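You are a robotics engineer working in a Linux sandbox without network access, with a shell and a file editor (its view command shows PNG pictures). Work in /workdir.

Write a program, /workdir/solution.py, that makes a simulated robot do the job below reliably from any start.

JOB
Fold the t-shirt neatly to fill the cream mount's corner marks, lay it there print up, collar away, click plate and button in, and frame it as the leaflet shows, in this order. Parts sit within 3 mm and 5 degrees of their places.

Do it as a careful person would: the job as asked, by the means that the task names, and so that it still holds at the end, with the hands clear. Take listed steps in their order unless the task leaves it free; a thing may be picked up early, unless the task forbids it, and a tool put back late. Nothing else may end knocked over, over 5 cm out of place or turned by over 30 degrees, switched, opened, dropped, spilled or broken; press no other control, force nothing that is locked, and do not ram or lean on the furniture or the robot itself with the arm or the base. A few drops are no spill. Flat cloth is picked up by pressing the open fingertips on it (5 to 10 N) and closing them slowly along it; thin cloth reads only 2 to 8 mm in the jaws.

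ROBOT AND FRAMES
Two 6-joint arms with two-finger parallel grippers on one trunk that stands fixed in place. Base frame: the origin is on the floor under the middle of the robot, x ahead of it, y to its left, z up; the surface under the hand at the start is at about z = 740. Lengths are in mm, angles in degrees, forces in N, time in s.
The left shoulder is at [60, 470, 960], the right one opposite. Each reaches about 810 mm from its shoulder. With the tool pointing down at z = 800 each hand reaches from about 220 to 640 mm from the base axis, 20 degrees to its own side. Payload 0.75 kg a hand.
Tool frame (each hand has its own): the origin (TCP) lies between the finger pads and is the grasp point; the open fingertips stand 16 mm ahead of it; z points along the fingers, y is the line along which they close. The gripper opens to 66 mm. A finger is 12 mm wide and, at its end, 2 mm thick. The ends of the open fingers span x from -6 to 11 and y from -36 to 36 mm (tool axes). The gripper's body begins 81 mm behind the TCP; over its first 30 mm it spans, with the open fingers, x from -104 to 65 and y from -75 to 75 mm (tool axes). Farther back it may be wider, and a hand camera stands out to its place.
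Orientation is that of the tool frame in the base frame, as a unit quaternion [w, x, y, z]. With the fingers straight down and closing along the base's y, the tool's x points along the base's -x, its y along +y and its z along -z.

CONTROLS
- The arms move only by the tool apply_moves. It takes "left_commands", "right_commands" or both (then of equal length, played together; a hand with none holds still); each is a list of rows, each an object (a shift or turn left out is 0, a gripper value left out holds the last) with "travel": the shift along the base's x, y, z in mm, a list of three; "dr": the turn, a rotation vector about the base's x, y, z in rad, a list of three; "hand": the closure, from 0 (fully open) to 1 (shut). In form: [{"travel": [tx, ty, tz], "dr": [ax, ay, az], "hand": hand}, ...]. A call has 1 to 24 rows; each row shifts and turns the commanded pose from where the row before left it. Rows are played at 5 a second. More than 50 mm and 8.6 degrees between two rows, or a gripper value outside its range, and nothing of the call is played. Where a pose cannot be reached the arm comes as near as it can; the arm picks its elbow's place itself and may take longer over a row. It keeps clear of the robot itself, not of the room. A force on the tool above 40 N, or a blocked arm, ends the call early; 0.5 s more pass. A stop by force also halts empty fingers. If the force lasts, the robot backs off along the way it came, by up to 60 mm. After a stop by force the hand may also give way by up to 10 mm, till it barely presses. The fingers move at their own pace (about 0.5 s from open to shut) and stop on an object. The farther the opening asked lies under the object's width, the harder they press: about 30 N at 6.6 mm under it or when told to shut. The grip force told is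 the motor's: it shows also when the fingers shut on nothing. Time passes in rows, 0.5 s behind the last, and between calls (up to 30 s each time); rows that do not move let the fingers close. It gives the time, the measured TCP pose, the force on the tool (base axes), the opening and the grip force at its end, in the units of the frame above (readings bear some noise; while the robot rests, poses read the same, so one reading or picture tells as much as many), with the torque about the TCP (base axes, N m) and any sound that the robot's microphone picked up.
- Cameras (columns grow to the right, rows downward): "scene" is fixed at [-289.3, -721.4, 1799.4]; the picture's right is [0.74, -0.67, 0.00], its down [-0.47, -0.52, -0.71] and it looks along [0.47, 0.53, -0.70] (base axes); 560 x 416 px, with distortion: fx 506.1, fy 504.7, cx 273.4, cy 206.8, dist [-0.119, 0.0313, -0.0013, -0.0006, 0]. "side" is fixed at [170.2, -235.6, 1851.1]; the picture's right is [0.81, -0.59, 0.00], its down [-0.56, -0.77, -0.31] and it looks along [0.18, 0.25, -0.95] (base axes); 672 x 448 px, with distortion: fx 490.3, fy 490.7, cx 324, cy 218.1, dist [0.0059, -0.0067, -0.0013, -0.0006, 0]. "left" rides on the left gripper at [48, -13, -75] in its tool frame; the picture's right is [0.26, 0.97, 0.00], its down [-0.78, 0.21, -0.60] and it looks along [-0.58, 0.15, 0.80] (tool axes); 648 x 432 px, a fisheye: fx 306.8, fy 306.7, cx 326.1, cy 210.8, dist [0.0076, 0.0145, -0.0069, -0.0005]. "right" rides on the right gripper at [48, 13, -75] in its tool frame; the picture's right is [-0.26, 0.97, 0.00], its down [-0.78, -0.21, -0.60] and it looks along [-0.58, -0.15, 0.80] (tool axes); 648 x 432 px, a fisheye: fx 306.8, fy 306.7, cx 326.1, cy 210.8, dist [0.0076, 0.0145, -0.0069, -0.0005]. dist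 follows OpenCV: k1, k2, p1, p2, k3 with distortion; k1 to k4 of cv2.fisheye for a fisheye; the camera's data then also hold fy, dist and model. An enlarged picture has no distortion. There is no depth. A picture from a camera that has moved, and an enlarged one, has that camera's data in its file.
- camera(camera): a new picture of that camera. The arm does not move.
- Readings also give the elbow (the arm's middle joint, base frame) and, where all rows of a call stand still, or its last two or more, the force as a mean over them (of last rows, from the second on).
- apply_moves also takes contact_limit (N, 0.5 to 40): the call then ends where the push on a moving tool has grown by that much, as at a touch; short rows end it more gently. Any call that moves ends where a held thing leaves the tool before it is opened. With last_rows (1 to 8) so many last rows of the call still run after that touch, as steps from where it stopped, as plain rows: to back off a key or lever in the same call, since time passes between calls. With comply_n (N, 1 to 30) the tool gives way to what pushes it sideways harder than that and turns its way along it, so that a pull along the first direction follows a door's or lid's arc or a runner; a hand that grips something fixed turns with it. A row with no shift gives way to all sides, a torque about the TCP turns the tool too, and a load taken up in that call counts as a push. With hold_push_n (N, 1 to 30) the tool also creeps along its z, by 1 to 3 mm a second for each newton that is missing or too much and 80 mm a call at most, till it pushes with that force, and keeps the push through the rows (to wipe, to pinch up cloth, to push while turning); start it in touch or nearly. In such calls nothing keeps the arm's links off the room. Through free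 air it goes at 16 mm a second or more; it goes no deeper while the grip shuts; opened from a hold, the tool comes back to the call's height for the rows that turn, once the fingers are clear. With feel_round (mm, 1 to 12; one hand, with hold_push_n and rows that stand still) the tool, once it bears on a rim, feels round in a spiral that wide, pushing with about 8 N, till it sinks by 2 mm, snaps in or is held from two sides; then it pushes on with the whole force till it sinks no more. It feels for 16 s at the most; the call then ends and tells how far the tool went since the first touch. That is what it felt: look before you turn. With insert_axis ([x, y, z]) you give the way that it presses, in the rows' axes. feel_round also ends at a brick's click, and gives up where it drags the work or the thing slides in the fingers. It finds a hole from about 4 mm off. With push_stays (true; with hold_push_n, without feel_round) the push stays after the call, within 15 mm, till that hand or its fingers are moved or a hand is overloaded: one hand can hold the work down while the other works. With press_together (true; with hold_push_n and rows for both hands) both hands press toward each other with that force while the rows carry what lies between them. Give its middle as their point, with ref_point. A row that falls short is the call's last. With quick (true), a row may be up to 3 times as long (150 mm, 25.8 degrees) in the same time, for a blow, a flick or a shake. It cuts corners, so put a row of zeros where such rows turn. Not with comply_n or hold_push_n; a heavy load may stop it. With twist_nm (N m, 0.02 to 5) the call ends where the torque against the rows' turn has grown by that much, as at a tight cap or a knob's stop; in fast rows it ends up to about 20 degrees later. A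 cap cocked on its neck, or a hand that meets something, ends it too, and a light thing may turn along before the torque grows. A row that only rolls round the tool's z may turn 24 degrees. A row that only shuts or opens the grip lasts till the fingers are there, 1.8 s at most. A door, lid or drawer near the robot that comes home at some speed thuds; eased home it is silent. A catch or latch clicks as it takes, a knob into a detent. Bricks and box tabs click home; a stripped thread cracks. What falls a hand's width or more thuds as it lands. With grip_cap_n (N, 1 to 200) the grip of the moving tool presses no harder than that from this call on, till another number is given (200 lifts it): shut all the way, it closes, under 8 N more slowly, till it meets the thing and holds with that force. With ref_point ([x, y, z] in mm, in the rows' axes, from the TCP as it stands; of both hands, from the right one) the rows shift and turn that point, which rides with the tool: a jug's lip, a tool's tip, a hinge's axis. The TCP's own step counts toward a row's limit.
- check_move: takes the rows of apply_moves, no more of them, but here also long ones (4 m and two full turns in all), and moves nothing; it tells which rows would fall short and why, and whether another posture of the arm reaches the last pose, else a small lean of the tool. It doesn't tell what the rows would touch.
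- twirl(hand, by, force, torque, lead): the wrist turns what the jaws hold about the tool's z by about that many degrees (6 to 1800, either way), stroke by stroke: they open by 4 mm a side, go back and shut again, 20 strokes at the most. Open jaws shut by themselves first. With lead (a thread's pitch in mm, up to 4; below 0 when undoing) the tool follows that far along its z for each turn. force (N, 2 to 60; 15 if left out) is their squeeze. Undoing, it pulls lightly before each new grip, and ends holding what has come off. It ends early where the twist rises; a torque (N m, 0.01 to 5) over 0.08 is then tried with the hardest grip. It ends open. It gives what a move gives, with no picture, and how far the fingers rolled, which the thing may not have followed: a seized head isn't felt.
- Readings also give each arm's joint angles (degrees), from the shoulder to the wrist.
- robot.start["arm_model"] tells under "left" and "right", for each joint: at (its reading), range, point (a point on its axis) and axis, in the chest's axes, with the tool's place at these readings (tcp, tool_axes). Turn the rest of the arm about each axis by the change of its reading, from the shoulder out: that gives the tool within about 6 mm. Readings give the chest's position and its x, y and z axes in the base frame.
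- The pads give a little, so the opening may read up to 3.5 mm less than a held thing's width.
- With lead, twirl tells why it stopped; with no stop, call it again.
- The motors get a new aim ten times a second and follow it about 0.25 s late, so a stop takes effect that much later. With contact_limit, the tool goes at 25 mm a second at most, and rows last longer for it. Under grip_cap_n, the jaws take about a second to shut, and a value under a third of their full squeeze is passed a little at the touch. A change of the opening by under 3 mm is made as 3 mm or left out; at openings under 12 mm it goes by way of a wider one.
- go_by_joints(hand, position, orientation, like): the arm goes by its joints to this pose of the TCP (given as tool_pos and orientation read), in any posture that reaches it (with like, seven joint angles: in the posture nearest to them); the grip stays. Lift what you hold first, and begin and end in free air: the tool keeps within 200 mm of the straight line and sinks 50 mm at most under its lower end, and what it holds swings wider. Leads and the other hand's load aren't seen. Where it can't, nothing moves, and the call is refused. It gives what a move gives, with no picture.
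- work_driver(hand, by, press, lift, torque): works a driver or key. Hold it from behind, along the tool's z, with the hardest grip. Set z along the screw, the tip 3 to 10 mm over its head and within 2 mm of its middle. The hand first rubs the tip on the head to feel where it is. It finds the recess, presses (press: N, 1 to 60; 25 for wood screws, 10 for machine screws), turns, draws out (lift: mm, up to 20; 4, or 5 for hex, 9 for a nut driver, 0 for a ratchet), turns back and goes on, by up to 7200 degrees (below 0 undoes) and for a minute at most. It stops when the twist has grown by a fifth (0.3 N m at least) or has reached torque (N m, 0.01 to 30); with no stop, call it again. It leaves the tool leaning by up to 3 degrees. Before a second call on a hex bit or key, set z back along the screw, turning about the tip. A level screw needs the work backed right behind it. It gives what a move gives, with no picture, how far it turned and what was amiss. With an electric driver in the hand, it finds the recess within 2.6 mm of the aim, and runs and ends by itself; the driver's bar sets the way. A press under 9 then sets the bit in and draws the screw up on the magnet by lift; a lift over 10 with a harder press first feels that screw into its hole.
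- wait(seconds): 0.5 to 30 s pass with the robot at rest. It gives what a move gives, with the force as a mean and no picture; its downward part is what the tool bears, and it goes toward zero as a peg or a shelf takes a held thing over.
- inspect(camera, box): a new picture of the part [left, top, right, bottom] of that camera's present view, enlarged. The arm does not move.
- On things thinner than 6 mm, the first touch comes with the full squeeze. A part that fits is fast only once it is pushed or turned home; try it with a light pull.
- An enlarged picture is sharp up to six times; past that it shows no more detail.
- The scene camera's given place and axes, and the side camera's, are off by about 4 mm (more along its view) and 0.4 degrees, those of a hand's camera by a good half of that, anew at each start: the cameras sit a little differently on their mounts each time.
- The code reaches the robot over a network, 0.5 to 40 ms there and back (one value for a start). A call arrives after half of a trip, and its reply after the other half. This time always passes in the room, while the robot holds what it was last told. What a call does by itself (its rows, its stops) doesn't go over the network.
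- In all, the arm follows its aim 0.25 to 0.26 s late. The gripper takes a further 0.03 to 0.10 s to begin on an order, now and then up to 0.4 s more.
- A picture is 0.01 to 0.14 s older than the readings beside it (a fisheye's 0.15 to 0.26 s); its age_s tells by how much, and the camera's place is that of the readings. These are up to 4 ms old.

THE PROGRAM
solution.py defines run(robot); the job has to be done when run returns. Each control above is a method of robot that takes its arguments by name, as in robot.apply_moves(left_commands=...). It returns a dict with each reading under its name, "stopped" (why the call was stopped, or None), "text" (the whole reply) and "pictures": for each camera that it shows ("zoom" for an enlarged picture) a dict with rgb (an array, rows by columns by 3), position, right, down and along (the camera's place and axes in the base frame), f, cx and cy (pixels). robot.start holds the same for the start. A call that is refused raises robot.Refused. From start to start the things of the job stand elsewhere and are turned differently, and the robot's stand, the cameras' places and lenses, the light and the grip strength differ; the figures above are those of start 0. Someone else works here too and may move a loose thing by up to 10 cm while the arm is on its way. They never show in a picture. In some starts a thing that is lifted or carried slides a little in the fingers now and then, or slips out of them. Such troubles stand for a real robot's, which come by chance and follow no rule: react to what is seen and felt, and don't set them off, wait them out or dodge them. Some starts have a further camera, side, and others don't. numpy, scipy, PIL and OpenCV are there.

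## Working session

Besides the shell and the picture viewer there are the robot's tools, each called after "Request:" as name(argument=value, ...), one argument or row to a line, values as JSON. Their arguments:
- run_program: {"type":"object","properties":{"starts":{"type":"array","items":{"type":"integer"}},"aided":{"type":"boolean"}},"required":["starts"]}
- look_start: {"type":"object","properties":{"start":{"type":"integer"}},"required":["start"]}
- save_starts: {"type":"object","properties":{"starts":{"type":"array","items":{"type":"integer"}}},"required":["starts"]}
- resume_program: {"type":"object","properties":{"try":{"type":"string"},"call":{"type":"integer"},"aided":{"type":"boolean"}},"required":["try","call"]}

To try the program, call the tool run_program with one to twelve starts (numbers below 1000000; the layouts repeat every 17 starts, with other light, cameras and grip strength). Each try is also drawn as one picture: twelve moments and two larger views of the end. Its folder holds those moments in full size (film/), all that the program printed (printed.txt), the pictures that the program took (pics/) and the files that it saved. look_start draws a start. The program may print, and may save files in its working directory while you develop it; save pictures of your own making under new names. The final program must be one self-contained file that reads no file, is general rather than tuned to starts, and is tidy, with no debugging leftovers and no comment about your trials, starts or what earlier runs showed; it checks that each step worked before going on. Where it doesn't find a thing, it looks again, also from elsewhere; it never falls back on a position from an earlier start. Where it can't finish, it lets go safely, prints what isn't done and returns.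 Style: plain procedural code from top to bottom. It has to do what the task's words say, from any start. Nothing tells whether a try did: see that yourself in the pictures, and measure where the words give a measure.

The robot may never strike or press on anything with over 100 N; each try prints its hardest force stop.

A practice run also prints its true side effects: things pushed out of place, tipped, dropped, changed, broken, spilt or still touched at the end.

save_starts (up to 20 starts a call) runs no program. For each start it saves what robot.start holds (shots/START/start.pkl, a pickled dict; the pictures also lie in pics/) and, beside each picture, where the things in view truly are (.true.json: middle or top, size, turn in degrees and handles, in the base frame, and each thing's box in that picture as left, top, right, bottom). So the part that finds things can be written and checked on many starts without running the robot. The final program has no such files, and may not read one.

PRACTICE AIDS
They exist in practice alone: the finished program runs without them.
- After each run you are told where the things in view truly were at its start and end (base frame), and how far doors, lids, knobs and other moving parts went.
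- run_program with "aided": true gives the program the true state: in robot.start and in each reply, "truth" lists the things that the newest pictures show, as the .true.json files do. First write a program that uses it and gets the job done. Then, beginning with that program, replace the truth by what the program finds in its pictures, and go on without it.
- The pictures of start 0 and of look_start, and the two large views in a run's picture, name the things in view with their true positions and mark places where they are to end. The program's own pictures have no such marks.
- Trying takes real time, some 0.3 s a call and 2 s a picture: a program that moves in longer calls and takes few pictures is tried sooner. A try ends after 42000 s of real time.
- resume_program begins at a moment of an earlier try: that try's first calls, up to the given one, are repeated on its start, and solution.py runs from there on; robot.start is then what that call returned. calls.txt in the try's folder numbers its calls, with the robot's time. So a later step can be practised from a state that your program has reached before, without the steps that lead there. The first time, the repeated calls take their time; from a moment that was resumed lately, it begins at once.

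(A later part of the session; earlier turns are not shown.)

```bash
cd /workdir; cat dev/p_1vision.py dev/p_2calib.py
```

```text
# ---------------------------------------------------------------- cameras

def project(c, points):
    d = np.asarray(points, float) - c['position']
    x, y, z = d @ c['right'], d @ c['down'], d @ c['along']
    k = c.get('dist')
    if c.get('model') == 'fisheye':
        r = np.maximum(np.hypot(x, y), 1e-9)
        t = np.minimum(np.arctan2(r, z), 1.5)
        g = t * (1 + k[0] * t ** 2 + k[1] * t ** 4 + k[2] * t ** 6 + k[3] * t ** 8) / r
        u, v = x * g, y * g
    else:
        z = np.maximum(z, 1e-3)
        u, v = x / z, y / z
        if k is not None:
            r2 = np.minimum(u * u + v * v, 1.5)
            g = 1 + k[0] * r2 + k[1] * r2 ** 2 + k[4] * r2 ** 3
            u, v = (u * g + 2 * k[2] * u * v + k[3] * (r2 + 2 * u * u),
                    v * g + k[2] * (r2 + 2 * v * v) + 2 * k[3] * u * v)
    return np.stack([c['f'] * u + c['cx'], c.get('fy', c['f']) * v + c['cy']], -1)


def sample(image, uv, border=np.nan):
    flat = np.asarray(uv, np.float32).reshape(len(uv), -1, 2)
    values = cv2.remap(image, flat[..., 0], flat[..., 1], cv2.INTER_LINEAR, borderValue=border)
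    return values.reshape(uv.shape[:-1] + image.shape[2:])


def moved(c, x):
    R = turn(x[3:])
    return {**c, 'position': c['position'] + x[:3], **{k: R @ c[k] for k in ('right', 'down', 'along')}}


def corrected(name, c):
    """A picture with its camera at the calibrated pose."""
    x = S.lens_error[name]
    if name in HANDS:
        p, R = read_pose(name)
        x = np.r_[R @ x[:3], R @ x[3:]] + arm_effects(name, p, R, c['position']) @ S.arm_error[name]
    return moved(c, x)


def picture(name):
    return corrected(name, robot.camera(camera=name)['pictures'][name])


def enlarged(name, c, centre, half):
    """An enlarged picture of a level square, from the camera that c describes."""
    size = vec(*S.cameras[name]['size'])
    uv = project(c, centre + half * vec([1, 1, 0], [1, -1, 0], [-1, 1, 0], [-1, -1, 0]))
    box = np.r_[np.clip(uv.min(0), 0, size - 40), np.clip(uv.max(0), 40, size)]
    return corrected(name, robot.inspect(camera=name, box=[int(v) for v in box])['pictures']['zoom'])


def fixed_cameras():
    """Names of the fixed cameras; first the overhead one, which looks down most steeply."""
    return sorted(set(S.cameras) - set(HANDS), key=lambda name: S.cameras[name]['along'][2])


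def view(name, centre, half):
    return enlarged(name, corrected(name, S.cameras[name]), centre, half)


def chart(c, centre, half, step=1.0, yaw=0.0):
    """The picture as seen from above on the level of centre; rows go along the yaw, columns to its left."""
    s, t = (np.arange(-h, h + step / 2, step) for h in np.broadcast_to(half, 2))
    points = centre + np.stack(np.meshgrid(s, t, [0.0], indexing='ij'), -1)[:, :, 0] @ about_up(yaw).T
    return SimpleNamespace(rgb=sample(c['rgb'], project(c, points), 0), points=points, step=step)


def hues(rgb):
    """Logarithms of red over green and of green over blue."""
    v = np.log(cv2.blur(rgb.astype(np.float32), (3, 3)) + 2)
    return v[..., 0] - v[..., 1], v[..., 1] - v[..., 2]


def yellow(rgb):
    red, warm = hues(rgb)
    return (red > -0.07) & (warm - 0.7 * red > 0.42) & (rgb.max(-1) > 40)


def green(rgb):
    red, warm = hues(rgb)
    return (warm - red > 0.19) & (red < -0.04)


def blue(rgb):
    return (hues(rgb)[1] < -0.1) & (rgb[..., 2] > 40)


def white(rgb):
    red, warm = hues(rgb)
    return (abs(warm - red) < 0.19) & (abs(red) < 0.12) & (rgb[..., 1] > 70)


def pale(rgb):
    red, warm = hues(rgb)
    return (red > -0.08) & (red < 0.25) & (abs(warm - 0.7 * red - 0.1) < 0.3) & (rgb[..., 1] > 0.45 * np.percentile(rgb[..., 1], 99))


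def disc(n):
    return cv2.getStructuringElement(cv2.MORPH_ELLIPSE, (int(n) | 1, int(n) | 1))


def opened(mask, n):
    return cv2.morphologyEx(mask.astype(np.uint8), cv2.MORPH_OPEN, disc(n)) > 0


def closed(mask, n):
    return cv2.morphologyEx(mask.astype(np.uint8), cv2.MORPH_CLOSE, disc(n)) > 0


def outlines(m, mask):
    """Outlines of the patches of a mask on a chart, in the base frame, the largest first."""
    found = cv2.findContours(mask.astype(np.uint8), cv2.RETR_LIST, cv2.CHAIN_APPROX_NONE)[0]
    return [m.points[line[:, 0, 1], line[:, 0, 0]] for line in sorted(found, key=cv2.contourArea, reverse=True)]


def area(line):
    return cv2.contourArea(line[:, :2].astype(np.float32))


def box_round(line, toward=0.0):
    """The tightest rectangle round an outline: middle, yaw (the one nearest to toward), length and width."""
    yaw = nearest(cv2.minAreaRect(line[:, :2].astype(np.float32))[2], toward, 90)
    local = line @ about_up(yaw)
    length, width = np.ptp(local[:, :2], axis=0)
    return SimpleNamespace(middle=about_up(yaw) @ (local.min(0) + local.max(0)) / 2, yaw=yaw, length=length, width=width)


def off_box(half):
    return lambda q: (abs(q[:, :2]) - half).max(1)


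def fit_solid(views, distance, height, top, R, spreads, scale):
    """Pose of an upright prism whose silhouette fits the outlines seen from each eye, and the outlines' misses.

    distance tells how far points lie outside its cross-section; spreads, how far off the first guess may be.
    """
    eyes = np.vstack([np.broadcast_to(eye, line.shape) for eye, line in views])
    rays = np.vstack([line for _, line in views]) - eyes

    def misses(x, use):
        Q = turn(x[3:]) @ R
        start, ahead = (eyes[use] - top - x[:3]) @ Q, rays[use] @ Q
        return np.min([distance(start - ahead * (start[:, 2:] + depth) / ahead[:, 2:])
                       for depth in np.linspace(0, height, 7 if height else 1)], 0)

    def softened(y, use, tolerance):
        off = misses(y, use)
        return np.r_[np.sign(off) * np.sqrt(np.log1p((off / tolerance) ** 2) * 30 / max(len(off), 1)) * tolerance / scale, y / spreads]

    x, every = np.zeros(6), slice(None)
    for tolerance in (4 * scale, 2 * scale, scale):
        x = least_squares(softened, x, args=(abs(misses(x, every)) < 5 * tolerance, tolerance), x_scale=spreads, ftol=1e-4).x
    return SimpleNamespace(top=top + x[:3], R=turn(x[3:]) @ R, misses=abs(misses(x, every)))


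# ---------------------------------------------------------------- the mount, and calibration by it

MOUNT = vec(135, 95)
MARKS = vec(90, 76.2)


def on_mount(x, y, z=BOARD):
    return level(S.mount + vec(x, y, 0), z)


def spot_mount(c, centre, half):
    """Middle of the pale rectangle of the mount's size, or None."""
    m = chart(c, centre, half, 4.0)
    mask = pale(m.rgb).astype(np.float32)
    inner, outer = (tuple(int(v) for v in (MOUNT[::-1] + rim) / 2) for rim in (0, 20))
    inside, whole = (cv2.boxFilter(mask, -1, k, normalize=False, borderType=cv2.BORDER_CONSTANT) for k in (inner, outer))
    score = inside / np.prod(inner) - (whole - inside) / (np.prod(outer) - np.prod(inner))
    return m.points[np.unravel_index(score.argmax(), score.shape)] if score.max() > 0.55 else None


def mount_lines():
    """Points along the mount's edges and corner marks, the ways across them, and which lie on marks."""
    points, across, marks = [], [], []
    for corner in vec([1, 1], [-1, 1], [-1, -1], [1, -1]):
        for axis in np.eye(2):
            along = corner * axis[::-1]
            for half, inward, mark in ((MOUNT, np.linspace(6, MOUNT @ abs(along) - 4, 12), False),
                                       (MARKS, np.linspace(4, 13, 4), True)):
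                points += [on_mount(*(corner * half - along * s)) for s in inward]
                across += len(inward) * [np.r_[corner * axis, 0]]
                marks += len(inward) * [mark]
    return np.array(points), np.array(across), np.array(marks)


def sight_mount(c, x=np.zeros(6), reaches=(16, 8, 5, 3, 3)):
    """How far a picture's camera stands off its pose, judged by the mount, and the covariance of that; or None."""
    shade = cv2.GaussianBlur(c['rgb'][..., 0].astype(np.float32), (0, 0), 0.7)
    shade[cv2.dilate(opened(c['rgb'].max(2) < 62, 11).astype(np.uint8), disc(7)) > 0] = np.nan
    points, across, marks = mount_lines()
    index = np.arange(len(points))
    for reach in reaches:
        seen = moved(c, x)
        uv = project(seen, points)
        normal = (project(seen, points + np.cross(across, UP)) - uv)[:, ::-1] * (1, -1)
        normal *= np.sign(((project(seen, points + across) - uv) * normal).sum(1, keepdims=True))
        normal /= np.maximum(np.linalg.norm(normal, axis=1, keepdims=True), 1e-9)
        s = np.arange(-reach - 3, reach + 3.1, 0.5)
        probe = sample(shade, uv[:, None] + s[:, None] * normal[:, None])
        score = np.nan_to_num(np.where(marks[:, None], np.minimum(probe[:, :-12], probe[:, 12:]) - probe[:, 6:-6],
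                                       probe[:, 4:-8] - probe[:, 8:-4]))
        k = np.clip(score.argmax(1), 1, score.shape[1] - 2)
        before, peak, after = (score[index, k + i] for i in (-1, 0, 1))
        found = uv + normal * (s[k + 6] + 0.25 * np.clip((before - after) / (before - 2 * peak + after - 1e-6), -2, 2))[:, None]
        use = (peak > 20) & (~marks | (reach < 6))

        def misses(y):
            return np.r_[((project(moved(c, y), points[use]) - found[use]) * normal[use]).sum(1), y[:3] / 60, y[3:] / 0.3]

        fit = least_squares(misses, x, loss='cauchy', f_scale=reach / 6, x_scale=[1, 1, 1, 0.005, 0.005, 0.005])
        x = fit.x
    good = abs(fit.fun[:-6]) < 0.7
    if good.sum() < 60 or marks[use][good].sum() < 6:
        return None
    return x, 0.5 ** 2 * np.linalg.inv(fit.jac.T @ fit.jac + 1e-9 * np.eye(6))


def sight_mount_afar(c):
    """The same for a camera that may be some degrees off."""
    found = spot_mount(c, S.mount, 330)
    if found is None:
        return None
    return sight_mount(c, np.r_[0, 0, 0, np.cross(unit(found - c['position']), unit(S.mount - c['position']))])


def sight_fingers(hand, pictures):
    """Shift of a hand's camera in tool axes, judged by where the open fingers' corners show; or None."""
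    c, (p, R) = pictures[-1], read_pose(hand)
    shade = np.max([each['rgb'][..., 1] for each in pictures], 0).astype(np.float32)
    corners = p + vec([8.7, gap(hand) / 2 + 1, TIP], [8.7, -gap(hand) / 2 - 1, TIP]) @ R.T
    window = np.stack(np.meshgrid(*2 * [np.arange(-26, 26, 0.25)]), -1)
    found = []
    for corner in corners:
        uv = project(c, corner)
        ahead = window @ unit(project(c, corner + R @ vec(1, 0, 1)) - uv)
        patch = sample(shade, uv + window, 0)
        dark = opened(patch < (np.percentile(patch, 5) + np.percentile(patch[ahead > 5], 15)) / 2, 5)
        if not dark.any():
            return None
        found.append(uv + window[dark & (ahead > ahead[dark].max() - 0.5)].mean(0))
    fit = least_squares(lambda x: np.r_[(project(c, corners - R @ x) - found).ravel(), x / 10], np.zeros(3))
    return fit.x if abs(fit.fun).max() < 1.5 and norm(fit.x) < 9 else None


def sightings_by(hand, stands):
    """Sightings of the mount by a hand's camera, each with what the unknown errors would add to it."""
    sightings, pictures = [], []
    for tip in stands:
        if len(sightings) == 3:
            break
        go(hand, way(tip, attitude(angle_of(S.mount - tip)), 66), way())
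        c, (p, R) = picture(hand), read_pose(hand)
        pictures.append(c)
        sighting = sight_mount_afar(c)
        if sighting is not None:
            effects = np.c_[np.kron(np.eye(2), R), arm_effects(hand, p, R, c['position'])]
            sightings.append((hand, 1, effects, sighting[0], sighting[1] + np.diag(np.repeat([0.6, 0.0025], 3) ** 2)))
    if len(sightings) < 2:
        raise Stuck('the %s hand could not be calibrated on the mount' % hand)
    shift = sight_fingers(hand, pictures)
    if shift is not None:
        sightings.append((hand, 0, np.eye(3, 15), shift, 0.7 ** 2 * np.eye(3)))
    return sightings


def solve_errors(sightings):
    """Finds the mount's place and the errors of cameras and joints that explain the sightings best."""
    spreads = {'mount': vec(30, 30)}
    for name in S.cameras:
        spreads[name] = (np.repeat([2.5, 0.004, 0.015, 0.005, 0.04, 6], [3, 3, 1, 2, 3, 3]) if name in HANDS
                         else np.repeat([5, 0.008], 3))
    ends = dict(zip(spreads, np.cumsum([len(v) for v in spreads.values()])))
    columns = {name: slice(ends[name] - len(spreads[name]), ends[name]) for name in spreads}
    weight = np.diag(np.concatenate(list(spreads.values())) ** -2.0)
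    pull = np.zeros(len(weight))
    for name, by_mount, effects, x, covariance in sightings:
        A = np.zeros((len(x), len(weight)))
        A[:, columns['mount']] = -by_mount * np.eye(len(x), 2)
        A[:, columns[name]] = effects
        weight += A.T @ np.linalg.solve(covariance, A)
        pull += A.T @ np.linalg.solve(covariance, x)
    errors = np.linalg.solve(weight, pull)
    S.mount = S.mount + np.r_[errors[:2], 0]
    for name in S.cameras:
        S.lens_error[name] = errors[columns[name]][:6]
    for h in HANDS:
        S.arm_error[h] = errors[columns[h]][6:]
        take_stand(h)


def clearance(hand, tip, points):
    """How far an arm keeps from the overhead camera's lines of sight to some points."""
    elbow, wrist, _ = posture(hand, tip, attitude())
    eye = S.cameras[fixed_cameras()[0]]['position']
    arm = np.vstack([np.linspace(a, b, 8) for a, b in ((shoulder(hand), elbow), (elbow, wrist), (wrist, tip))])
    return np.linalg.norm(np.cross((arm - eye)[:, None], [unit(p - eye) for p in points]), axis=2).min()


def rest(hand):
    """The waypoint where a hand is out of the overhead camera's way, above all to the place being watched."""
    table = [vec(x, y, TABLE) for x in (250, 420, 600) for y in range(-450, 301, 75)]
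    watched = [S.watched + vec(x, y, 0) for x in (-170, 0, 170) for y in (-170, 0, 170)]
    stands = ((170, 640, 1040), (70, 680, 1040), (260, 850, 950), (70, 910, 950), (330, 600, 1000), (480, 680, 950), (380, 880, 950))
    tip = max((vec(x, y * SIDE[hand], z) for x, y, z in stands),
              key=lambda each: min(clearance(hand, each, table), 85) + 4 * min(clearance(hand, each, watched), 75))
    return way(tip, attitude(bearing(hand, tip) - 27 * SIDE[hand]))


def stand_back(*hands):
    move([{h: way(level(aim_of(h), max(aim_of(h)[2], 860))) for h in hands}, {h: rest(h) for h in hands}])


def calibrate():
    S.watched = vec(470, -250, TABLE)
    go_both([rest(h) for h in HANDS], [way(), way()])
    for name in 2 * fixed_cameras():
        S.mount = spot_mount(picture(name), vec(480, -100, BOARD), (340, 700))
        if S.mount is not None:
            break
    else:
        raise Stuck('the mount was not found')
    sightings = []
    for name in fixed_cameras():
        sighting = sight_mount_afar(view(name, S.mount, 200))
        if sighting is not None:
            sightings.append((name, 1, np.eye(6), *sighting))
    y = max(S.mount[1] + 300, -60)
    stands = {'right': [on_mount(-150, 0, 920), on_mount(-20, -110, 930), vec(420, y - 100, 960)],
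              'left': [vec(370, y, 990), vec(470, y + 10, 930), vec(330, y - 60, 920)]}
    for h in ('right', 'left'):
        sightings += sightings_by(h, stands[h] + [tip + 70 * UP for tip in stands[h]])
        go(h, rest(h))
    solve_errors(sightings)
```

```bash
cd /workdir; cat dev/p_3things.py dev/p_4parts.py
```

```text
# ---------------------------------------------------------------- finding things

FRAME, FRAME_WALL, FRAME_HEIGHT = vec(150.5, 110.5), 13.6, 48.0
FRAME_TOP = TABLE + FRAME_HEIGHT
LABEL, BUTTON_RADIUS, PART_HEIGHT, PEG = vec(30, 8), 12.0, 10.0, 7.0
PART_TOP = TABLE + PEG + PART_HEIGHT
LYING, HELD = vec(8, 8, 0.1, 0.001, 0.001, 0.05), vec(8, 8, 8, 0.05, 0.05, 0.05)


def spot_frame(c, centre, half):
    """Rough pose of the frame as it lies on the table, or None."""
    top, foot = (chart(c, level(centre, z), half, 4.0) for z in (FRAME_TOP - 3, TABLE + 3))
    walls = (white(top.rgb) & white(foot.rgb)).astype(np.float32)
    grid = np.stack(np.meshgrid(*2 * [np.arange(-200, 201, 4.0)], [0.0], indexing='ij'), -1).reshape(-1, 3)
    best, found = 0.3, None
    for yaw in range(-90, 90, 3):
        off = off_box(FRAME)(grid @ about_up(yaw)).reshape(101, 101) + FRAME_WALL / 2
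        on, beside = (cv2.filter2D(walls, -1, band / band.sum(), borderType=cv2.BORDER_CONSTANT)
                      for band in (abs(off) < 6, abs(abs(off) - 14) < 5))
        score = on - beside
        if score.max() > best:
            best = score.max()
            found = SimpleNamespace(top=level(top.points[np.unravel_index(score.argmax(), score.shape)], FRAME_TOP), R=about_up(yaw))
    return found


def sight_frame(cameras, guess, spreads):
    """The frame's pose, refined on its outline against the table, or None."""
    views = []
    for name in cameras:
        c = view(name, guess.top, 215)
        m = chart(c, guess.top - 24 * UP, FRAME + 45, 0.7, angle_of(guess.R[:, 0]))
        lit = cv2.erode((m.rgb.max(-1) > 45).astype(np.uint8), disc(7))
        table = closed(opened(green(m.rgb), 3), 3)
        edge = table ^ np.roll(table, 1, 0) | table ^ np.roll(table, 1, 1)
        views.append((c['position'], m.points[edge & (lit > 0)][::4]))
    fit = fit_solid(views, off_box(FRAME), FRAME_HEIGHT, guess.top, guess.R, spreads, 0.5)
    return fit if (fit.misses < 1.2).sum() > 110 * len(views) else None


def lying_frame(name, guess):
    """The frame's pose where it lies, or None. Over the mount it may lie askew."""
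    if abs(guess.top - S.mount)[1] < MOUNT[1] + abs(guess.R[1, :2]) @ FRAME:
        return sight_frame(fixed_cameras(), guess, HELD)
    return sight_frame([name], guess, LYING)


def find_frame(near=None):
    for name in 2 * fixed_cameras():
        found = near and lying_frame(name, near)
        if not found:
            guess = spot_frame(picture(name), on_mount(-20, 300), (260, 620))
            found = guess and lying_frame(name, guess)
        if found:
            return found
    raise Stuck('the frame was not found')


def spot_button(c, centre, half, step=1.0):
    """Outline of the blue button, or None."""
    m = chart(c, centre, half, step)
    lines = [line for line in outlines(m, closed(blue(m.rgb), 3 / step))
             if max(220, 1.4 * np.linalg.norm(line - line.mean(0), axis=1).max() ** 2) < area(line) < 1000]
    return min(lines, key=lambda line: norm(line.mean(0) - centre), default=None)


def spot_label(c, centre, half, step=1.0):
    """Outline of the plate's bright label within its dark rim, or None."""
    m = chart(c, centre, half, step)
    red = m.rgb[..., 0]
    brightest, coloured = cv2.dilate(red, disc(max(3 / step, 7))), ~green(m.rgb) & (red > 55)
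    for share in (0.6, 0.75, 0.85, 0.45):
        for line in outlines(m, coloured & (red > share * brightest)):
            if 450 < area(line) < 1150:
                box = box_round(line)
                width, length = sorted((box.length, box.width))
                if abs(length - 2 * LABEL[0]) < 6 and 9 < width < 19 and area(line) > 0.8 * length * width:
                    return line
    return None


def long_way(line):
    box = box_round(line)
    return box.middle, box.yaw + 90 * (box.width > box.length)


def sight_plate(c, line):
    """Pose of the plate's top from its label's outline, its first axis the way that the words run."""
    middle, yaw = long_way(line)
    fit = min((fit_solid([(c['position'], line[::3])], off_box(LABEL), 0, middle, about_up(yaw) @ turn([roll, 0, 0]),
                         vec(5, 5, 5, 0.4, 0.1, 0.2), 0.2) for roll in (-0.5, 0, 0.5)),
              key=lambda each: np.minimum(each.misses, 0.5).mean())
    s, t = np.arange(-21, 21.1, 0.25), np.arange(-1.5, 1.6, 0.25)
    shade = sample(c['rgb'][..., 0].astype(np.float32),
                   project(c, fit.top + s[:, None, None] * fit.R[:, 0] + t[:, None] * fit.R[:, 1]), 0).mean(1)
    first_gap, last_gap = (shade[abs(s - at) < 0.9].mean() / shade[abs(abs(s - at) - 2.8) < 1.3].mean() for at in (-17, 17))
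    if last_gap > first_gap:
        fit.R = fit.R @ about_up(180)
    say('words', round(abs(first_gap - last_gap), 2))
    return fit


def sight_button(views, R=None):
    """Pose of the button's top from its outlines in some pictures; its axes may be known."""
    ways = np.array([heading(angle) for angle in range(0, 360, 6)])
    touch = [line[(line @ ways.T).argmax(0)] for _, line in views]
    normals = np.vstack([np.cross(np.cross(UP, ways), c['position'] - points) for (c, _), points in zip(views, touch)])
    normals, touch = normals / np.linalg.norm(normals, axis=1, keepdims=True), np.vstack(touch)

    def fit(start, free):
        def misses(x):
            slope = normals @ turn(np.r_[free * x[3:], 0]) @ start[:, 2]
            extent = (BUTTON_RADIUS - 1) * np.sqrt(np.maximum(1 - slope ** 2, 0)) + (PART_HEIGHT / 2 - 1) * abs(slope) + 1
            return np.r_[((touch - touch.mean(0) - x[:3]) * normals).sum(1) - extent, x[:3] / 50, x[3:] / 10]

        result = least_squares(misses, np.zeros(5), loss='cauchy', f_scale=0.2 * len(views))
        Q = turn(np.r_[free * result.x[3:], 0]) @ start
        return SimpleNamespace(top=touch.mean(0) + result.x[:3] + PART_HEIGHT / 2 * Q[:, 2], R=Q, cost=result.cost)

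    upright = fit(np.eye(3) if R is None else R, False)
    if R is not None:
        return upright
    tipped = min((fit(turn(0.6 * heading(angle)), True) for angle in range(0, 360, 90)), key=lambda each: each.cost)
    return tipped if tipped.cost < 0.55 * upright.cost and tilt_of(tipped) > 14 else upright


def tilt_of(thing):
    return float(np.degrees(np.arccos(min(thing.R[2, 2], 1))))


def find_hole(c, place):
    """The peg hole near where it is expected, or None."""
    m = chart(c, place, 11, 0.2)
    red = m.rgb[..., 0]
    dots = [line.mean(0) for line in outlines(m, red < 0.55 * np.percentile(red, 70))
            if 9 < area(line) < 30 and np.ptp(line, axis=0).max() < 7]
    return min(dots, key=lambda dot: norm(dot - place), default=None)


# ---------------------------------------------------------------- plate and button

HOLES = {'plate': [(-119, 20), (-119, -20)], 'button': [(119, 0)]}
PARK = {'plate': (-110, -245), 'button': (-10, -250)}
WIDTH = {'plate': 20.0, 'button': 24.0}
SPOT = {'plate': spot_label, 'button': spot_button}
CARRY = {'plate': PART_TOP + 26, 'button': PART_TOP + 46}


def hold_of(hand, thing):
    """A thing's pose as it rides with the hand."""
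    tip, R = pose(hand)
    return SimpleNamespace(top=(thing.top - tip) @ R, R=R.T @ thing.R)


def bring(hold, top, R):
    """Fingertips and attitude that give the held thing this pose."""
    Q = R @ hold.R.T
    return top - Q @ hold.top, Q


def carried(hand, hold):
    tip, R = pose(hand)
    return SimpleNamespace(top=tip + R @ hold.top, R=R @ hold.R)


def swing_to(hand, tip, R, opening=None):
    """Goes to a pose, turning the wrist the way round that its range allows."""
    start, Q = S.aim[hand]
    first, last = (nearest(angle_of(-each[:, 0]), bearing(hand, p), 360) for p, each in ((start, Q), (tip, R)))
    halfway = [way((start + tip) / 2, attitude((first + last) / 2), opening)] if abs(last - first) > 120 else []
    return go(hand, *halfway, way(tip, R, opening))


def look_for(name):
    """Outline of a part on or round the mount, or None. After the fixed cameras the right hand's looks too."""
    centres = [on_mount(-40, y, PART_TOP) for y in (-180, 200, 500)]
    for camera in fixed_cameras():
        for centre in centres:
            line = SPOT[name](view(camera, centre, 220), centre, (200, 220))
            if line is not None:
                return line
    for centre in centres[:2]:
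        outward = bearing('right', centre)
        go('right', way(level(centre - 50 * heading(outward), 980), attitude(outward), 66), way())
        line = SPOT[name](picture('right'), centre, 220)
        if line is not None:
            return line
    stand_back('right')
    return None


def close_look(name, near):
    """An enlarged picture of a part by the right hand's camera and the part's outline in it, or None."""
    c = picture('right')
    line = SPOT[name](c, near, 130, 0.6)
    if line is None:
        return None
    near = box_round(line).middle
    c = enlarged('right', c, near, 42)
    line = SPOT[name](c, near, 42, 0.25)
    return None if line is None else (c, line)


def sight_part(name, near):
    """Pose of a part that lies under the right hand, or None. A button's first axis is the way that it leans."""
    seen = close_look(name, near)
    if seen is None or name == 'plate':
        return seen and sight_plate(*seen)
    part, outward = sight_button([seen]), bearing('right', near)
    if tilt_of(part) > 0:
        go('right', way(aim_of('right') + 55 * heading(outward + 50)), way())
        part = sight_button([seen, close_look(name, near) or seen])
        outward = nearest(angle_of(part.R[:, 2]), outward) if tilt_of(part) > 0 else outward
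    part.R = turn(np.radians(tilt_of(part)) * unit(np.cross(UP, part.R[:, 2]))) @ about_up(outward)
    return part


def sight_held(name, hold):
    """The part's pose in the right hand, measured anew if it shows. The fingers square it to their faces."""
    across = hold.R[:, 1]
    hold = SimpleNamespace(top=hold.top, R=turn(np.cross(across, vec(0, np.sign(across[1]), 0))) @ hold.R)
    guess = carried('right', hold)
    seen = close_look(name, guess.top)
    part = seen and (sight_plate(*seen) if name == 'plate' else sight_button([seen], guess.R))
    if not part or norm(part.top - guess.top) > 15:
        return hold
    new = hold_of('right', part)
    say('held', name, hold.top, new.top, np.degrees(rotvec(new.R @ hold.R.T)))
    new.R = turn(np.cross(new.R[:, 1], vec(0, np.sign(new.R[1, 1]), 0))) @ new.R
    return new


def grip_attitude(name, part):
    """Fingers closing across the part, and leaning most of the way with one that has tipped."""
    outward = bearing('right', part.top)
    if tilt_of(part) > 14:
        lean = -min(tilt_of(part) - 8, 30) * unit(level(part.R[:, 2], 0))
    else:
        lean = 10 * (name == 'button') * heading(outward)
    return within_reach('right', part.top - 6 * UP, attitude(nearest(angle_of(part.R[:, 0]), outward), lean))


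def holds_part(name):
    return abs(gap('right') - WIDTH[name] + 1) < 4


def hover_over(name):
    """Brings the right hand over a part, following it if it is moved. Gives its pose, or None."""
    line = look_for(name)
    if line is None:
        return None
    top, yaw = long_way(line)
    part = SimpleNamespace(top=top, R=about_up(yaw if name == 'plate' else bearing('right', top)))
    for _ in range(4):
        over, R = part.top, grip_attitude(name, part)
        go('right', way(level(aim_of('right'), max(aim_of('right')[2], 820))))
        swing_to('right', over - 62 * R[:, 2], R, 40)
        go('right', way())
        part = sight_part(name, over)
        if part is None or norm((part.top - over)[:2]) < 25:
            return part
    return None


def take_part(name):
    """Picks a part up with the right hand. Gives its pose in the hand, or None."""
    part = hover_over(name)
    if part is None:
        return None
    say('part', name, part.top - S.mount, np.degrees(part.R[:2, 2]), round(angle_of(part.R[:, 0]), 1))
    R, tipped = grip_attitude(name, part), tilt_of(part) > 14
    tip = part.top - (5 * part.R[:, 2] if tipped else 6 * UP)
    go('right', way(tip - 45 * R[:, 2], R), way(tip - 16 * R[:, 2], opening=WIDTH[name] + (10 if tipped else 14)))
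    settle('right', within=2)
    go('right', way(tip, speed=50))
    settle('right')
    go('right', way(opening=0))
    hold = hold_of('right', part)
    if holds_part(name):
        go('right', way(level(aim_of('right'), CARRY[name]), speed=100), way())
    if holds_part(name):
        return sight_held(name, hold)
    go('right', way(opening=45), way(aim_of('right') + 60 * UP))
    return None


def standing(name, hold, place, period=360):
    """The part's axes for standing at a place: the plate's words along the mount's near edge, the hand facing outward."""
    if name == 'plate':
        return about_up(nearest(-90, angle_of(carried('right', hold).R[:, 0]), period))
    return about_up(bearing('right', place))


def carry_part(name, tip, R):
    """Carries the held part over to a pose. False if it is lost on the way."""
    go('right', way(level(aim_of('right'), CARRY[name])))
    return swing_to('right', level(tip, CARRY[name]), R) and go('right', way(tip), way()) and holds_part(name)


def put_aside(name, hold):
    """Stands the held part on the table, to the right of the mount."""
    place = on_mount(*PARK[name], PART_TOP)
    tip, R = bring(hold, place, standing(name, hold, place, 180))
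    if carry_part(name, tip + 10 * UP, R):
        hold = sight_held(name, hold)
        tip, R = bring(hold, place, standing(name, hold, place, 180))
        go('right', way(tip + 8 * UP, R))
        settle('right', within=2)
        go('right', way(tip - 2.5 * UP, speed=25), way(rows=2))
    go('right', way(opening=WIDTH[name] + 14, rows=3), way())


def park_part(name):
    """Gets a part out of the shirt's way. False if it is not to be seen."""
    for _ in range(4):
        line = look_for(name)
        if line is None:
            return False
        x, y, _ = line.mean(0) - S.mount
        if y < -170 or y < -110 and x < -150:
            return True
        hold = take_part(name)
        if hold:
            put_aside(name, hold)
        stand_back('right')
    raise Stuck('the %s could not be put aside' % name)


def set_in(name, hold):
    """Feels the held part's pegs into their holes. True if they went in."""
    holes = np.array([on_mount(*each) for each in HOLES[name]])
    place = holes.mean(0) + (PEG + PART_HEIGHT) * UP
    tip, R = bring(hold, place, standing(name, hold, place))
    hole = max(holes, key=lambda each: each @ R[:, 0])
    if not carry_part(name, tip + level(hole - place - 41 * R[:, 0], 8), R):
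        return False
    hold, seen = sight_held(name, hold), find_hole(picture('right'), hole)
    say('hole', None if seen is None else (seen - hole)[:2])
    tip, R = bring(hold, place if seen is None else place + seen - hole, standing(name, hold, place))
    for shift in [0 * UP] + [radius * heading(angle + 30 * radius) for radius in (1.3, 2.4) for angle in range(0, 360, 60)]:
        go('right', way(tip + shift + 9 * UP, R, speed=120), way(tip + shift + 4 * UP, speed=50))
        settle('right', within=0.7, degrees=0.6, rounds=4)
        go('right', way(tip + shift - 7 * UP, speed=25), way())
        say('try', shift[:2], tip_of('right') - tip, S.clicks)
        if not holds_part(name):
            return False
        if (tip - tip_of('right'))[2] > 3.3:
            return True
    return False


def in_place(name):
    """Where the part's top is, if the right hand's camera shows it upright in its holes; else None."""
    place = np.mean([on_mount(*each) for each in HOLES[name]], 0) + PART_HEIGHT * UP
    part = sight_part(name, place)
    say('placed', name, part and (part.top - place, round(tilt_of(part), 1), round(angle_of(part.R[:, 0]), 1)))
    if part and norm((part.top - place)[:2]) < 5 and tilt_of(part) < 14:
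        return level(part.top, place[2])
    return None


def press_home(top, clicks):
    """Presses on a part with the shut fingertips, harder each time, till it has clicked."""
    R = S.aim['right'][1]
    tip = top - 2.5 * level(R[:, 0], 0)
    for push in (17, 23, 29):
        go('right', way(tip + 14 * UP, opening=0), way(tip + 6 * UP, speed=60))
        settle('right')
        go('right', way(tip, speed=30), way(push=push, rows=5), way(push=push, rows=3), way(rows=2))
        say('pressed', push, tip_of('right') - tip, S.clicks - clicks)
        if S.clicks > clicks:
            break
    go('right', way(tip + 20 * UP, speed=100), way(tip + 45 * UP, opening=40), way())


def click_in(name):
    for _ in range(5):
        hold = take_part(name)
        clicks = S.clicks
        if hold and set_in(name, hold):
            go('right', way(tip_of('right')), way(opening=WIDTH[name] + 10, rows=2), way(),
               way(tip_of('right') + 45 * UP, speed=100), way(opening=40))
            top = in_place(name)
            if top is not None:
                press_home(top, clicks)
                if S.clicks > clicks and in_place(name) is not None:
                    return stand_back('right')
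        elif hold and holds_part(name):
            put_aside(name, hold)
        stand_back('right')
    raise Stuck('the %s did not click in' % name)
```

```bash
cd /workdir; cat dev/p_5frame.py dev/p_6shirt.py
```

```text
# ---------------------------------------------------------------- the frame

def frame_grip(hand, frame):
    """Where and how to grip a long wall, so that the hand faces ahead once that wall is on its own side."""
    sides = [sign * frame.R[:, 1] for sign in (1, -1)]
    out = min(sides, key=lambda side: abs(norm((frame.top + FRAME[1] * side - shoulder(hand))[:2]) - 400) - 300 * SIDE[hand] * side[1])
    return frame.top + (FRAME[1] - FRAME_WALL / 2) * out - 22 * UP, attitude(angle_of(out) - 90 * SIDE[hand]), out


def holds_frame(hand):
    return abs(gap(hand) - FRAME_WALL) < 4


def take_frame(hand, frame):
    """Grips the frame by a long wall. Gives its pose in the hand, its second axis toward that wall; or None."""
    tip, R, out = frame_grip(hand, frame)
    go(hand, way(level(aim_of(hand), max(aim_of(hand)[2], 870))))
    swing_to(hand, tip + 70 * UP, R, 44)
    frame = find_frame(frame)
    if norm(frame_grip(hand, frame)[0] - tip) > 8:
        return None
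    go(hand, way(tip + 35 * UP, opening=30 if norm((tip - S.mount)[:2]) < 160 else 44))
    settle(hand, within=2.5, degrees=1.5)
    if not (go(hand, way(tip, speed=100), way(), way(opening=0, rows=3), way()) and holds_frame(hand)):
        return None
    frame = lying_frame(fixed_cameras()[0], frame) or frame
    say('frame', hand, frame.top, round(angle_of(frame.R[:, 0]), 1), round(tilt_of(frame), 1))
    if frame.R[:, 1] @ out < 0:
        frame.R = frame.R @ about_up(180)
    return hold_of(hand, frame)


def square_for(hand):
    """The frame's axes with its long walls along x and the held one on the hand's own side."""
    return about_up(90 - 90 * SIDE[hand])


def carry_frame(hand, hold, middle, lift):
    """Carries the held frame to above a place and turns it square. False if that went wrong."""
    now = carried(hand, hold)
    first = angle_of(now.R[:, 0])
    last = nearest(angle_of(square_for(hand)[:, 0]), first, 360)
    ways = [way(*bring(hold, level(now.top, FRAME_TOP + lift), about_up(first)), speed=120)]
    for s in np.linspace(0, 1, 3 + int(abs(last - first) / 12))[1:]:
        top = level(now.top + s * (2 - s) * (middle - now.top), FRAME_TOP + lift)
        ways.append(way(*bring(hold, top, about_up(first + s * s * (last - first))), speed=150))
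    return go(hand, *ways, way()) and holds_frame(hand)


def leave_frame(hand):
    go(hand, way(), way(opening=max(S.opening[hand], 26), rows=2), way(), way(aim_of(hand) + 30 * UP, speed=80))
    stand_back(hand)


def shift_frame(frame, middle):
    """Moves the frame to another place on the table with the left hand."""
    hold = take_frame('left', frame)
    if hold:
        carry_frame('left', hold, middle, 22)
        now = carried('left', hold)
        if holds_frame('left'):
            tip, R = bring(hold, level(now.top, FRAME_TOP), about_up(angle_of(now.R[:, 0])))
            go('left', way(tip + 10 * UP, R, speed=150), way(tip - 2 * UP, speed=50))
    leave_frame('left')


def lower_frame(hold):
    """Lines the held frame up with the mount by sight and lets it down round it, feeling about if it catches."""
    def at(lift, shift=0 * UP, **options):
        return way(*bring(hold, on_mount(0, 0, FRAME_TOP + lift) + shift, square_for('right')), **options)

    for lift in (50, 30, 16):
        go('right', at(lift, speed=80))
        settle('right', within=1, degrees=0.4)
        if not holds_frame('right'):
            return
        seen = sight_frame(fixed_cameras(), carried('right', hold), HELD)
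        say('air', lift, seen and (seen.top - S.mount, seen.top - carried('right', hold).top, np.degrees(rotvec(seen.R @ square_for('right').T))))
        hold = hold_of('right', seen) if seen else hold
    go('right', at(14, speed=80))
    settle('right', within=0.7, degrees=0.3, rounds=5)
    go('right', at(-2, speed=30), way())
    for radius in (2.5, 5):
        say('down', carried('right', hold).top - S.mount, np.degrees(rotvec(carried('right', hold).R @ square_for('right').T)))
        if carried('right', hold).top[2] < FRAME_TOP + 3.5:
            break
        go('right', *[at(1, radius * heading(angle), rows=2) for angle in range(0, 361, 45)], at(-2, rows=2), way())


def frame_sits(frame):
    say('sits', frame.top - S.mount, round(tilt_of(frame), 1), round(nearest(angle_of(frame.R[:, 0]), 0), 1))
    return norm((frame.top - S.mount)[:2]) < 4.5 and frame.top[2] < FRAME_TOP + 3.2 and abs(nearest(angle_of(frame.R[:, 0]), 0)) < 3


def set_frame():
    """Sets the frame round the mount; the left hand brings it within the right one's reach first."""
    relay, near = vec(min(S.mount[0] - 10, 490), max(S.mount[1] + 235, 0), 0), None
    for _ in range(9):
        frame = find_frame(near)
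        if frame_sits(frame):
            return
        near = None
        if norm((frame_grip('right', frame)[0] - shoulder('right'))[:2]) > 600:
            shift_frame(frame, relay)
            continue
        hold = take_frame('right', frame)
        if hold and carry_frame('right', hold, S.mount, 68):
            lower_frame(hold)
            near = SimpleNamespace(top=on_mount(0, 0, FRAME_TOP), R=np.eye(3))
        leave_frame('right')
    raise Stuck('the frame does not sit round the mount')


# ---------------------------------------------------------------- seeing the shirt

def cloth(m):
    """Mask of the shirt on a chart; in sunlight its yellow is bleached."""
    off = m.points - S.mount
    beside_mount = (abs(off[..., :2]) > MOUNT + 20).any(-1) & (off[..., 0] < 180)
    bleached = (m.rgb[..., 0] >= 250) & (m.rgb[..., 1] >= 235) & (beside_mount | (m.rgb[..., 1] >= 245) & (m.rgb[..., 2] < 190))
    return opened(closed(yellow(m.rgb) | bleached, 3), 7 / m.step)


def find_shirt(centre, half=240, step=1.0):
    """The shirt's outline and area. Where an arm hides it from the overhead camera, the other camera fills in."""
    for _ in range(2):
        mask, hidden = False, True
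        for name in fixed_cameras():
            m = chart(view(name, centre, np.max(half)), centre, half, step)
            mask = mask | hidden & cloth(m)
            hidden = opened(~mask & ~green(m.rgb) & (m.rgb.max(-1) < 125), 25 / step)
            if not (hidden & (cv2.dilate(mask.astype(np.uint8), disc(12 / step)) > 0)).any() and mask.any():
                break
        lines = [line for line in outlines(m, closed(mask, 5 / step)) if area(line) > 8000]
        if lines:
            return SimpleNamespace(line=lines[0], area=area(lines[0]))
        stand_back(*HANDS)
        half = np.max(half) + 150
    raise Stuck('the shirt was not found')


def along(polygon, step=3.0):
    """Points along a closed, level polygon."""
    polygon = np.c_[polygon, np.zeros(len(polygon))]
    return np.vstack([np.linspace(a, b, int(norm(b - a) / step) + 1, endpoint=False) for a, b in zip(polygon, np.roll(polygon, -1, 0))])


def fit_shape(line, model, guesses):
    """Origin and axes at which a model's points fit an outline best, and how far they lie off it."""
    tree, fits = cKDTree(line), []
    for origin, R in guesses:
        for _ in range(30):
            misses, index = tree.query(origin + model @ R.T)
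            weights = 1 / (1 + (misses / 8) ** 2)
            a, b = np.average(model, 0, weights), np.average(line[index], 0, weights)
            H = (line[index] - b).T @ ((model - a) * weights[:, None])
            R = about_up(angle_of((H[0, 0] + H[1, 1], H[1, 0] - H[0, 1])))
            origin = b - R @ a
        fits.append(SimpleNamespace(origin=origin, R=R, misses=misses))
    return min(fits, key=lambda fit: np.minimum(fit.misses, 25).mean())


def centred(line, model, yaws):
    return [(line.mean(0) - about_up(yaw) @ model.mean(0), about_up(yaw)) for yaw in yaws]


def farthest(line, near, direction, within=30):
    """The outline's tip in a direction, among its points near a place."""
    distance = np.linalg.norm((line - near)[:, :2], axis=1)
    points = line[distance < max(within, distance.min() + 5)]
    reach = points @ unit(direction)
    return points[reach > reach.max() - 1.5].mean(0)


def mirrored(half):
    return np.vstack([half, (half * (1, -1))[::-1]])


HEAP = along(vec([0, 2], [-24, -36], [-22, -59], [55, -148], [96, -156], [127, -151], [171, -107], [180, -60], [171, 1],
                 [134, -1], [62, -13], [36, -24]))
FLAT = along(mirrored(vec([0, 126], [198, 130], [200, 156], [260, 156], [290, 140], [345, 42], [332, 18])))


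def find_heap():
    """The heap's pose, the hem corner that sticks out of it and its sleeve tip."""
    S.watched = find_shirt(on_mount(-20, 300, TABLE + 5), (200, 320), 2.0).line.mean(0)
    stand_back(*HANDS)
    line = find_shirt(S.watched, 170).line
    heap = fit_shape(line, HEAP, centred(line, HEAP, range(0, 360, 20)))
    heap.line, heap.yaw = line, angle_of(heap.R[:, 0])
    heap.corner = level(farthest(line, heap.origin, heap.R @ heading(130)))
    heap.sleeve = level(farthest(line, on_shirt(heap, 180, 0), heap.R @ heading(50), 45))
    say('heap', heap.origin, round(heap.yaw, 1), (heap.corner - heap.origin) @ heap.R, (heap.sleeve - heap.origin) @ heap.R, np.percentile(heap.misses, [50, 90]))
    return heap


def has_moved(heap):
    """Whether cloth shows well outside the outline that the heap had."""
    m = chart(view(fixed_cameras()[0], heap.line.mean(0), 220), heap.line.mean(0), 220, 2.0)
    before = heap.line[:, :2].astype(np.float32)
    line = np.vstack([heap.line] + [each for each in outlines(m, cloth(m)) if area(each) > 3000])
    outside = [cv2.pointPolygonTest(before, (float(x), float(y)), True) < -10 for x, y, _ in line[::3]]
    say('moved', sum(outside))
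    return sum(outside) > 8


def on_shirt(shirt, s, d, z=TABLE):
    return level(shirt.origin + shirt.R @ vec(s, d, 0), z)


def side_edge(shirt, s, side):
    """How far from the middle line the shirt's edge lies on one side, this far from the hem."""
    local = (shirt.line - shirt.origin) @ shirt.R
    off = abs(local[:, 0] - s)
    return (side * local[off < off.min() + 6, 1]).max()


def fold_zone():
    return vec(S.edge + 170, S.lane, TABLE + 5)


def find_laid():
    """The shirt as it lies spread out, face down."""
    shirt = find_shirt(fold_zone())
    vars(shirt).update(vars(fit_shape(shirt.line, FLAT, centred(shirt.line, FLAT, (-20, 0, 20)))))
    say('flat', shirt.origin, round(angle_of(shirt.R[:, 0]), 1), round(shirt.area), np.percentile(shirt.misses, [50, 90, 100]), edges(shirt))
    return shirt


def hem_corner(shirt, side):
    """How far from the hem and from the middle line the hem's corner on one side lies."""
    s, d, _ = (farthest(shirt.line, on_shirt(shirt, 0, side * 126), shirt.R @ vec(-1, side, 0), 45) - shirt.origin) @ shirt.R
    return s, side * d


def find_packet(centre, toward):
    shirt = find_shirt(centre, 170)
    packet = box_round(shirt.line, toward)
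    say('packet', packet.middle - centre, 'yaw %.1f size %.0f %.0f fill %.2f' % (packet.yaw, packet.length, packet.width, shirt.area / packet.length / packet.width))
    return packet
```

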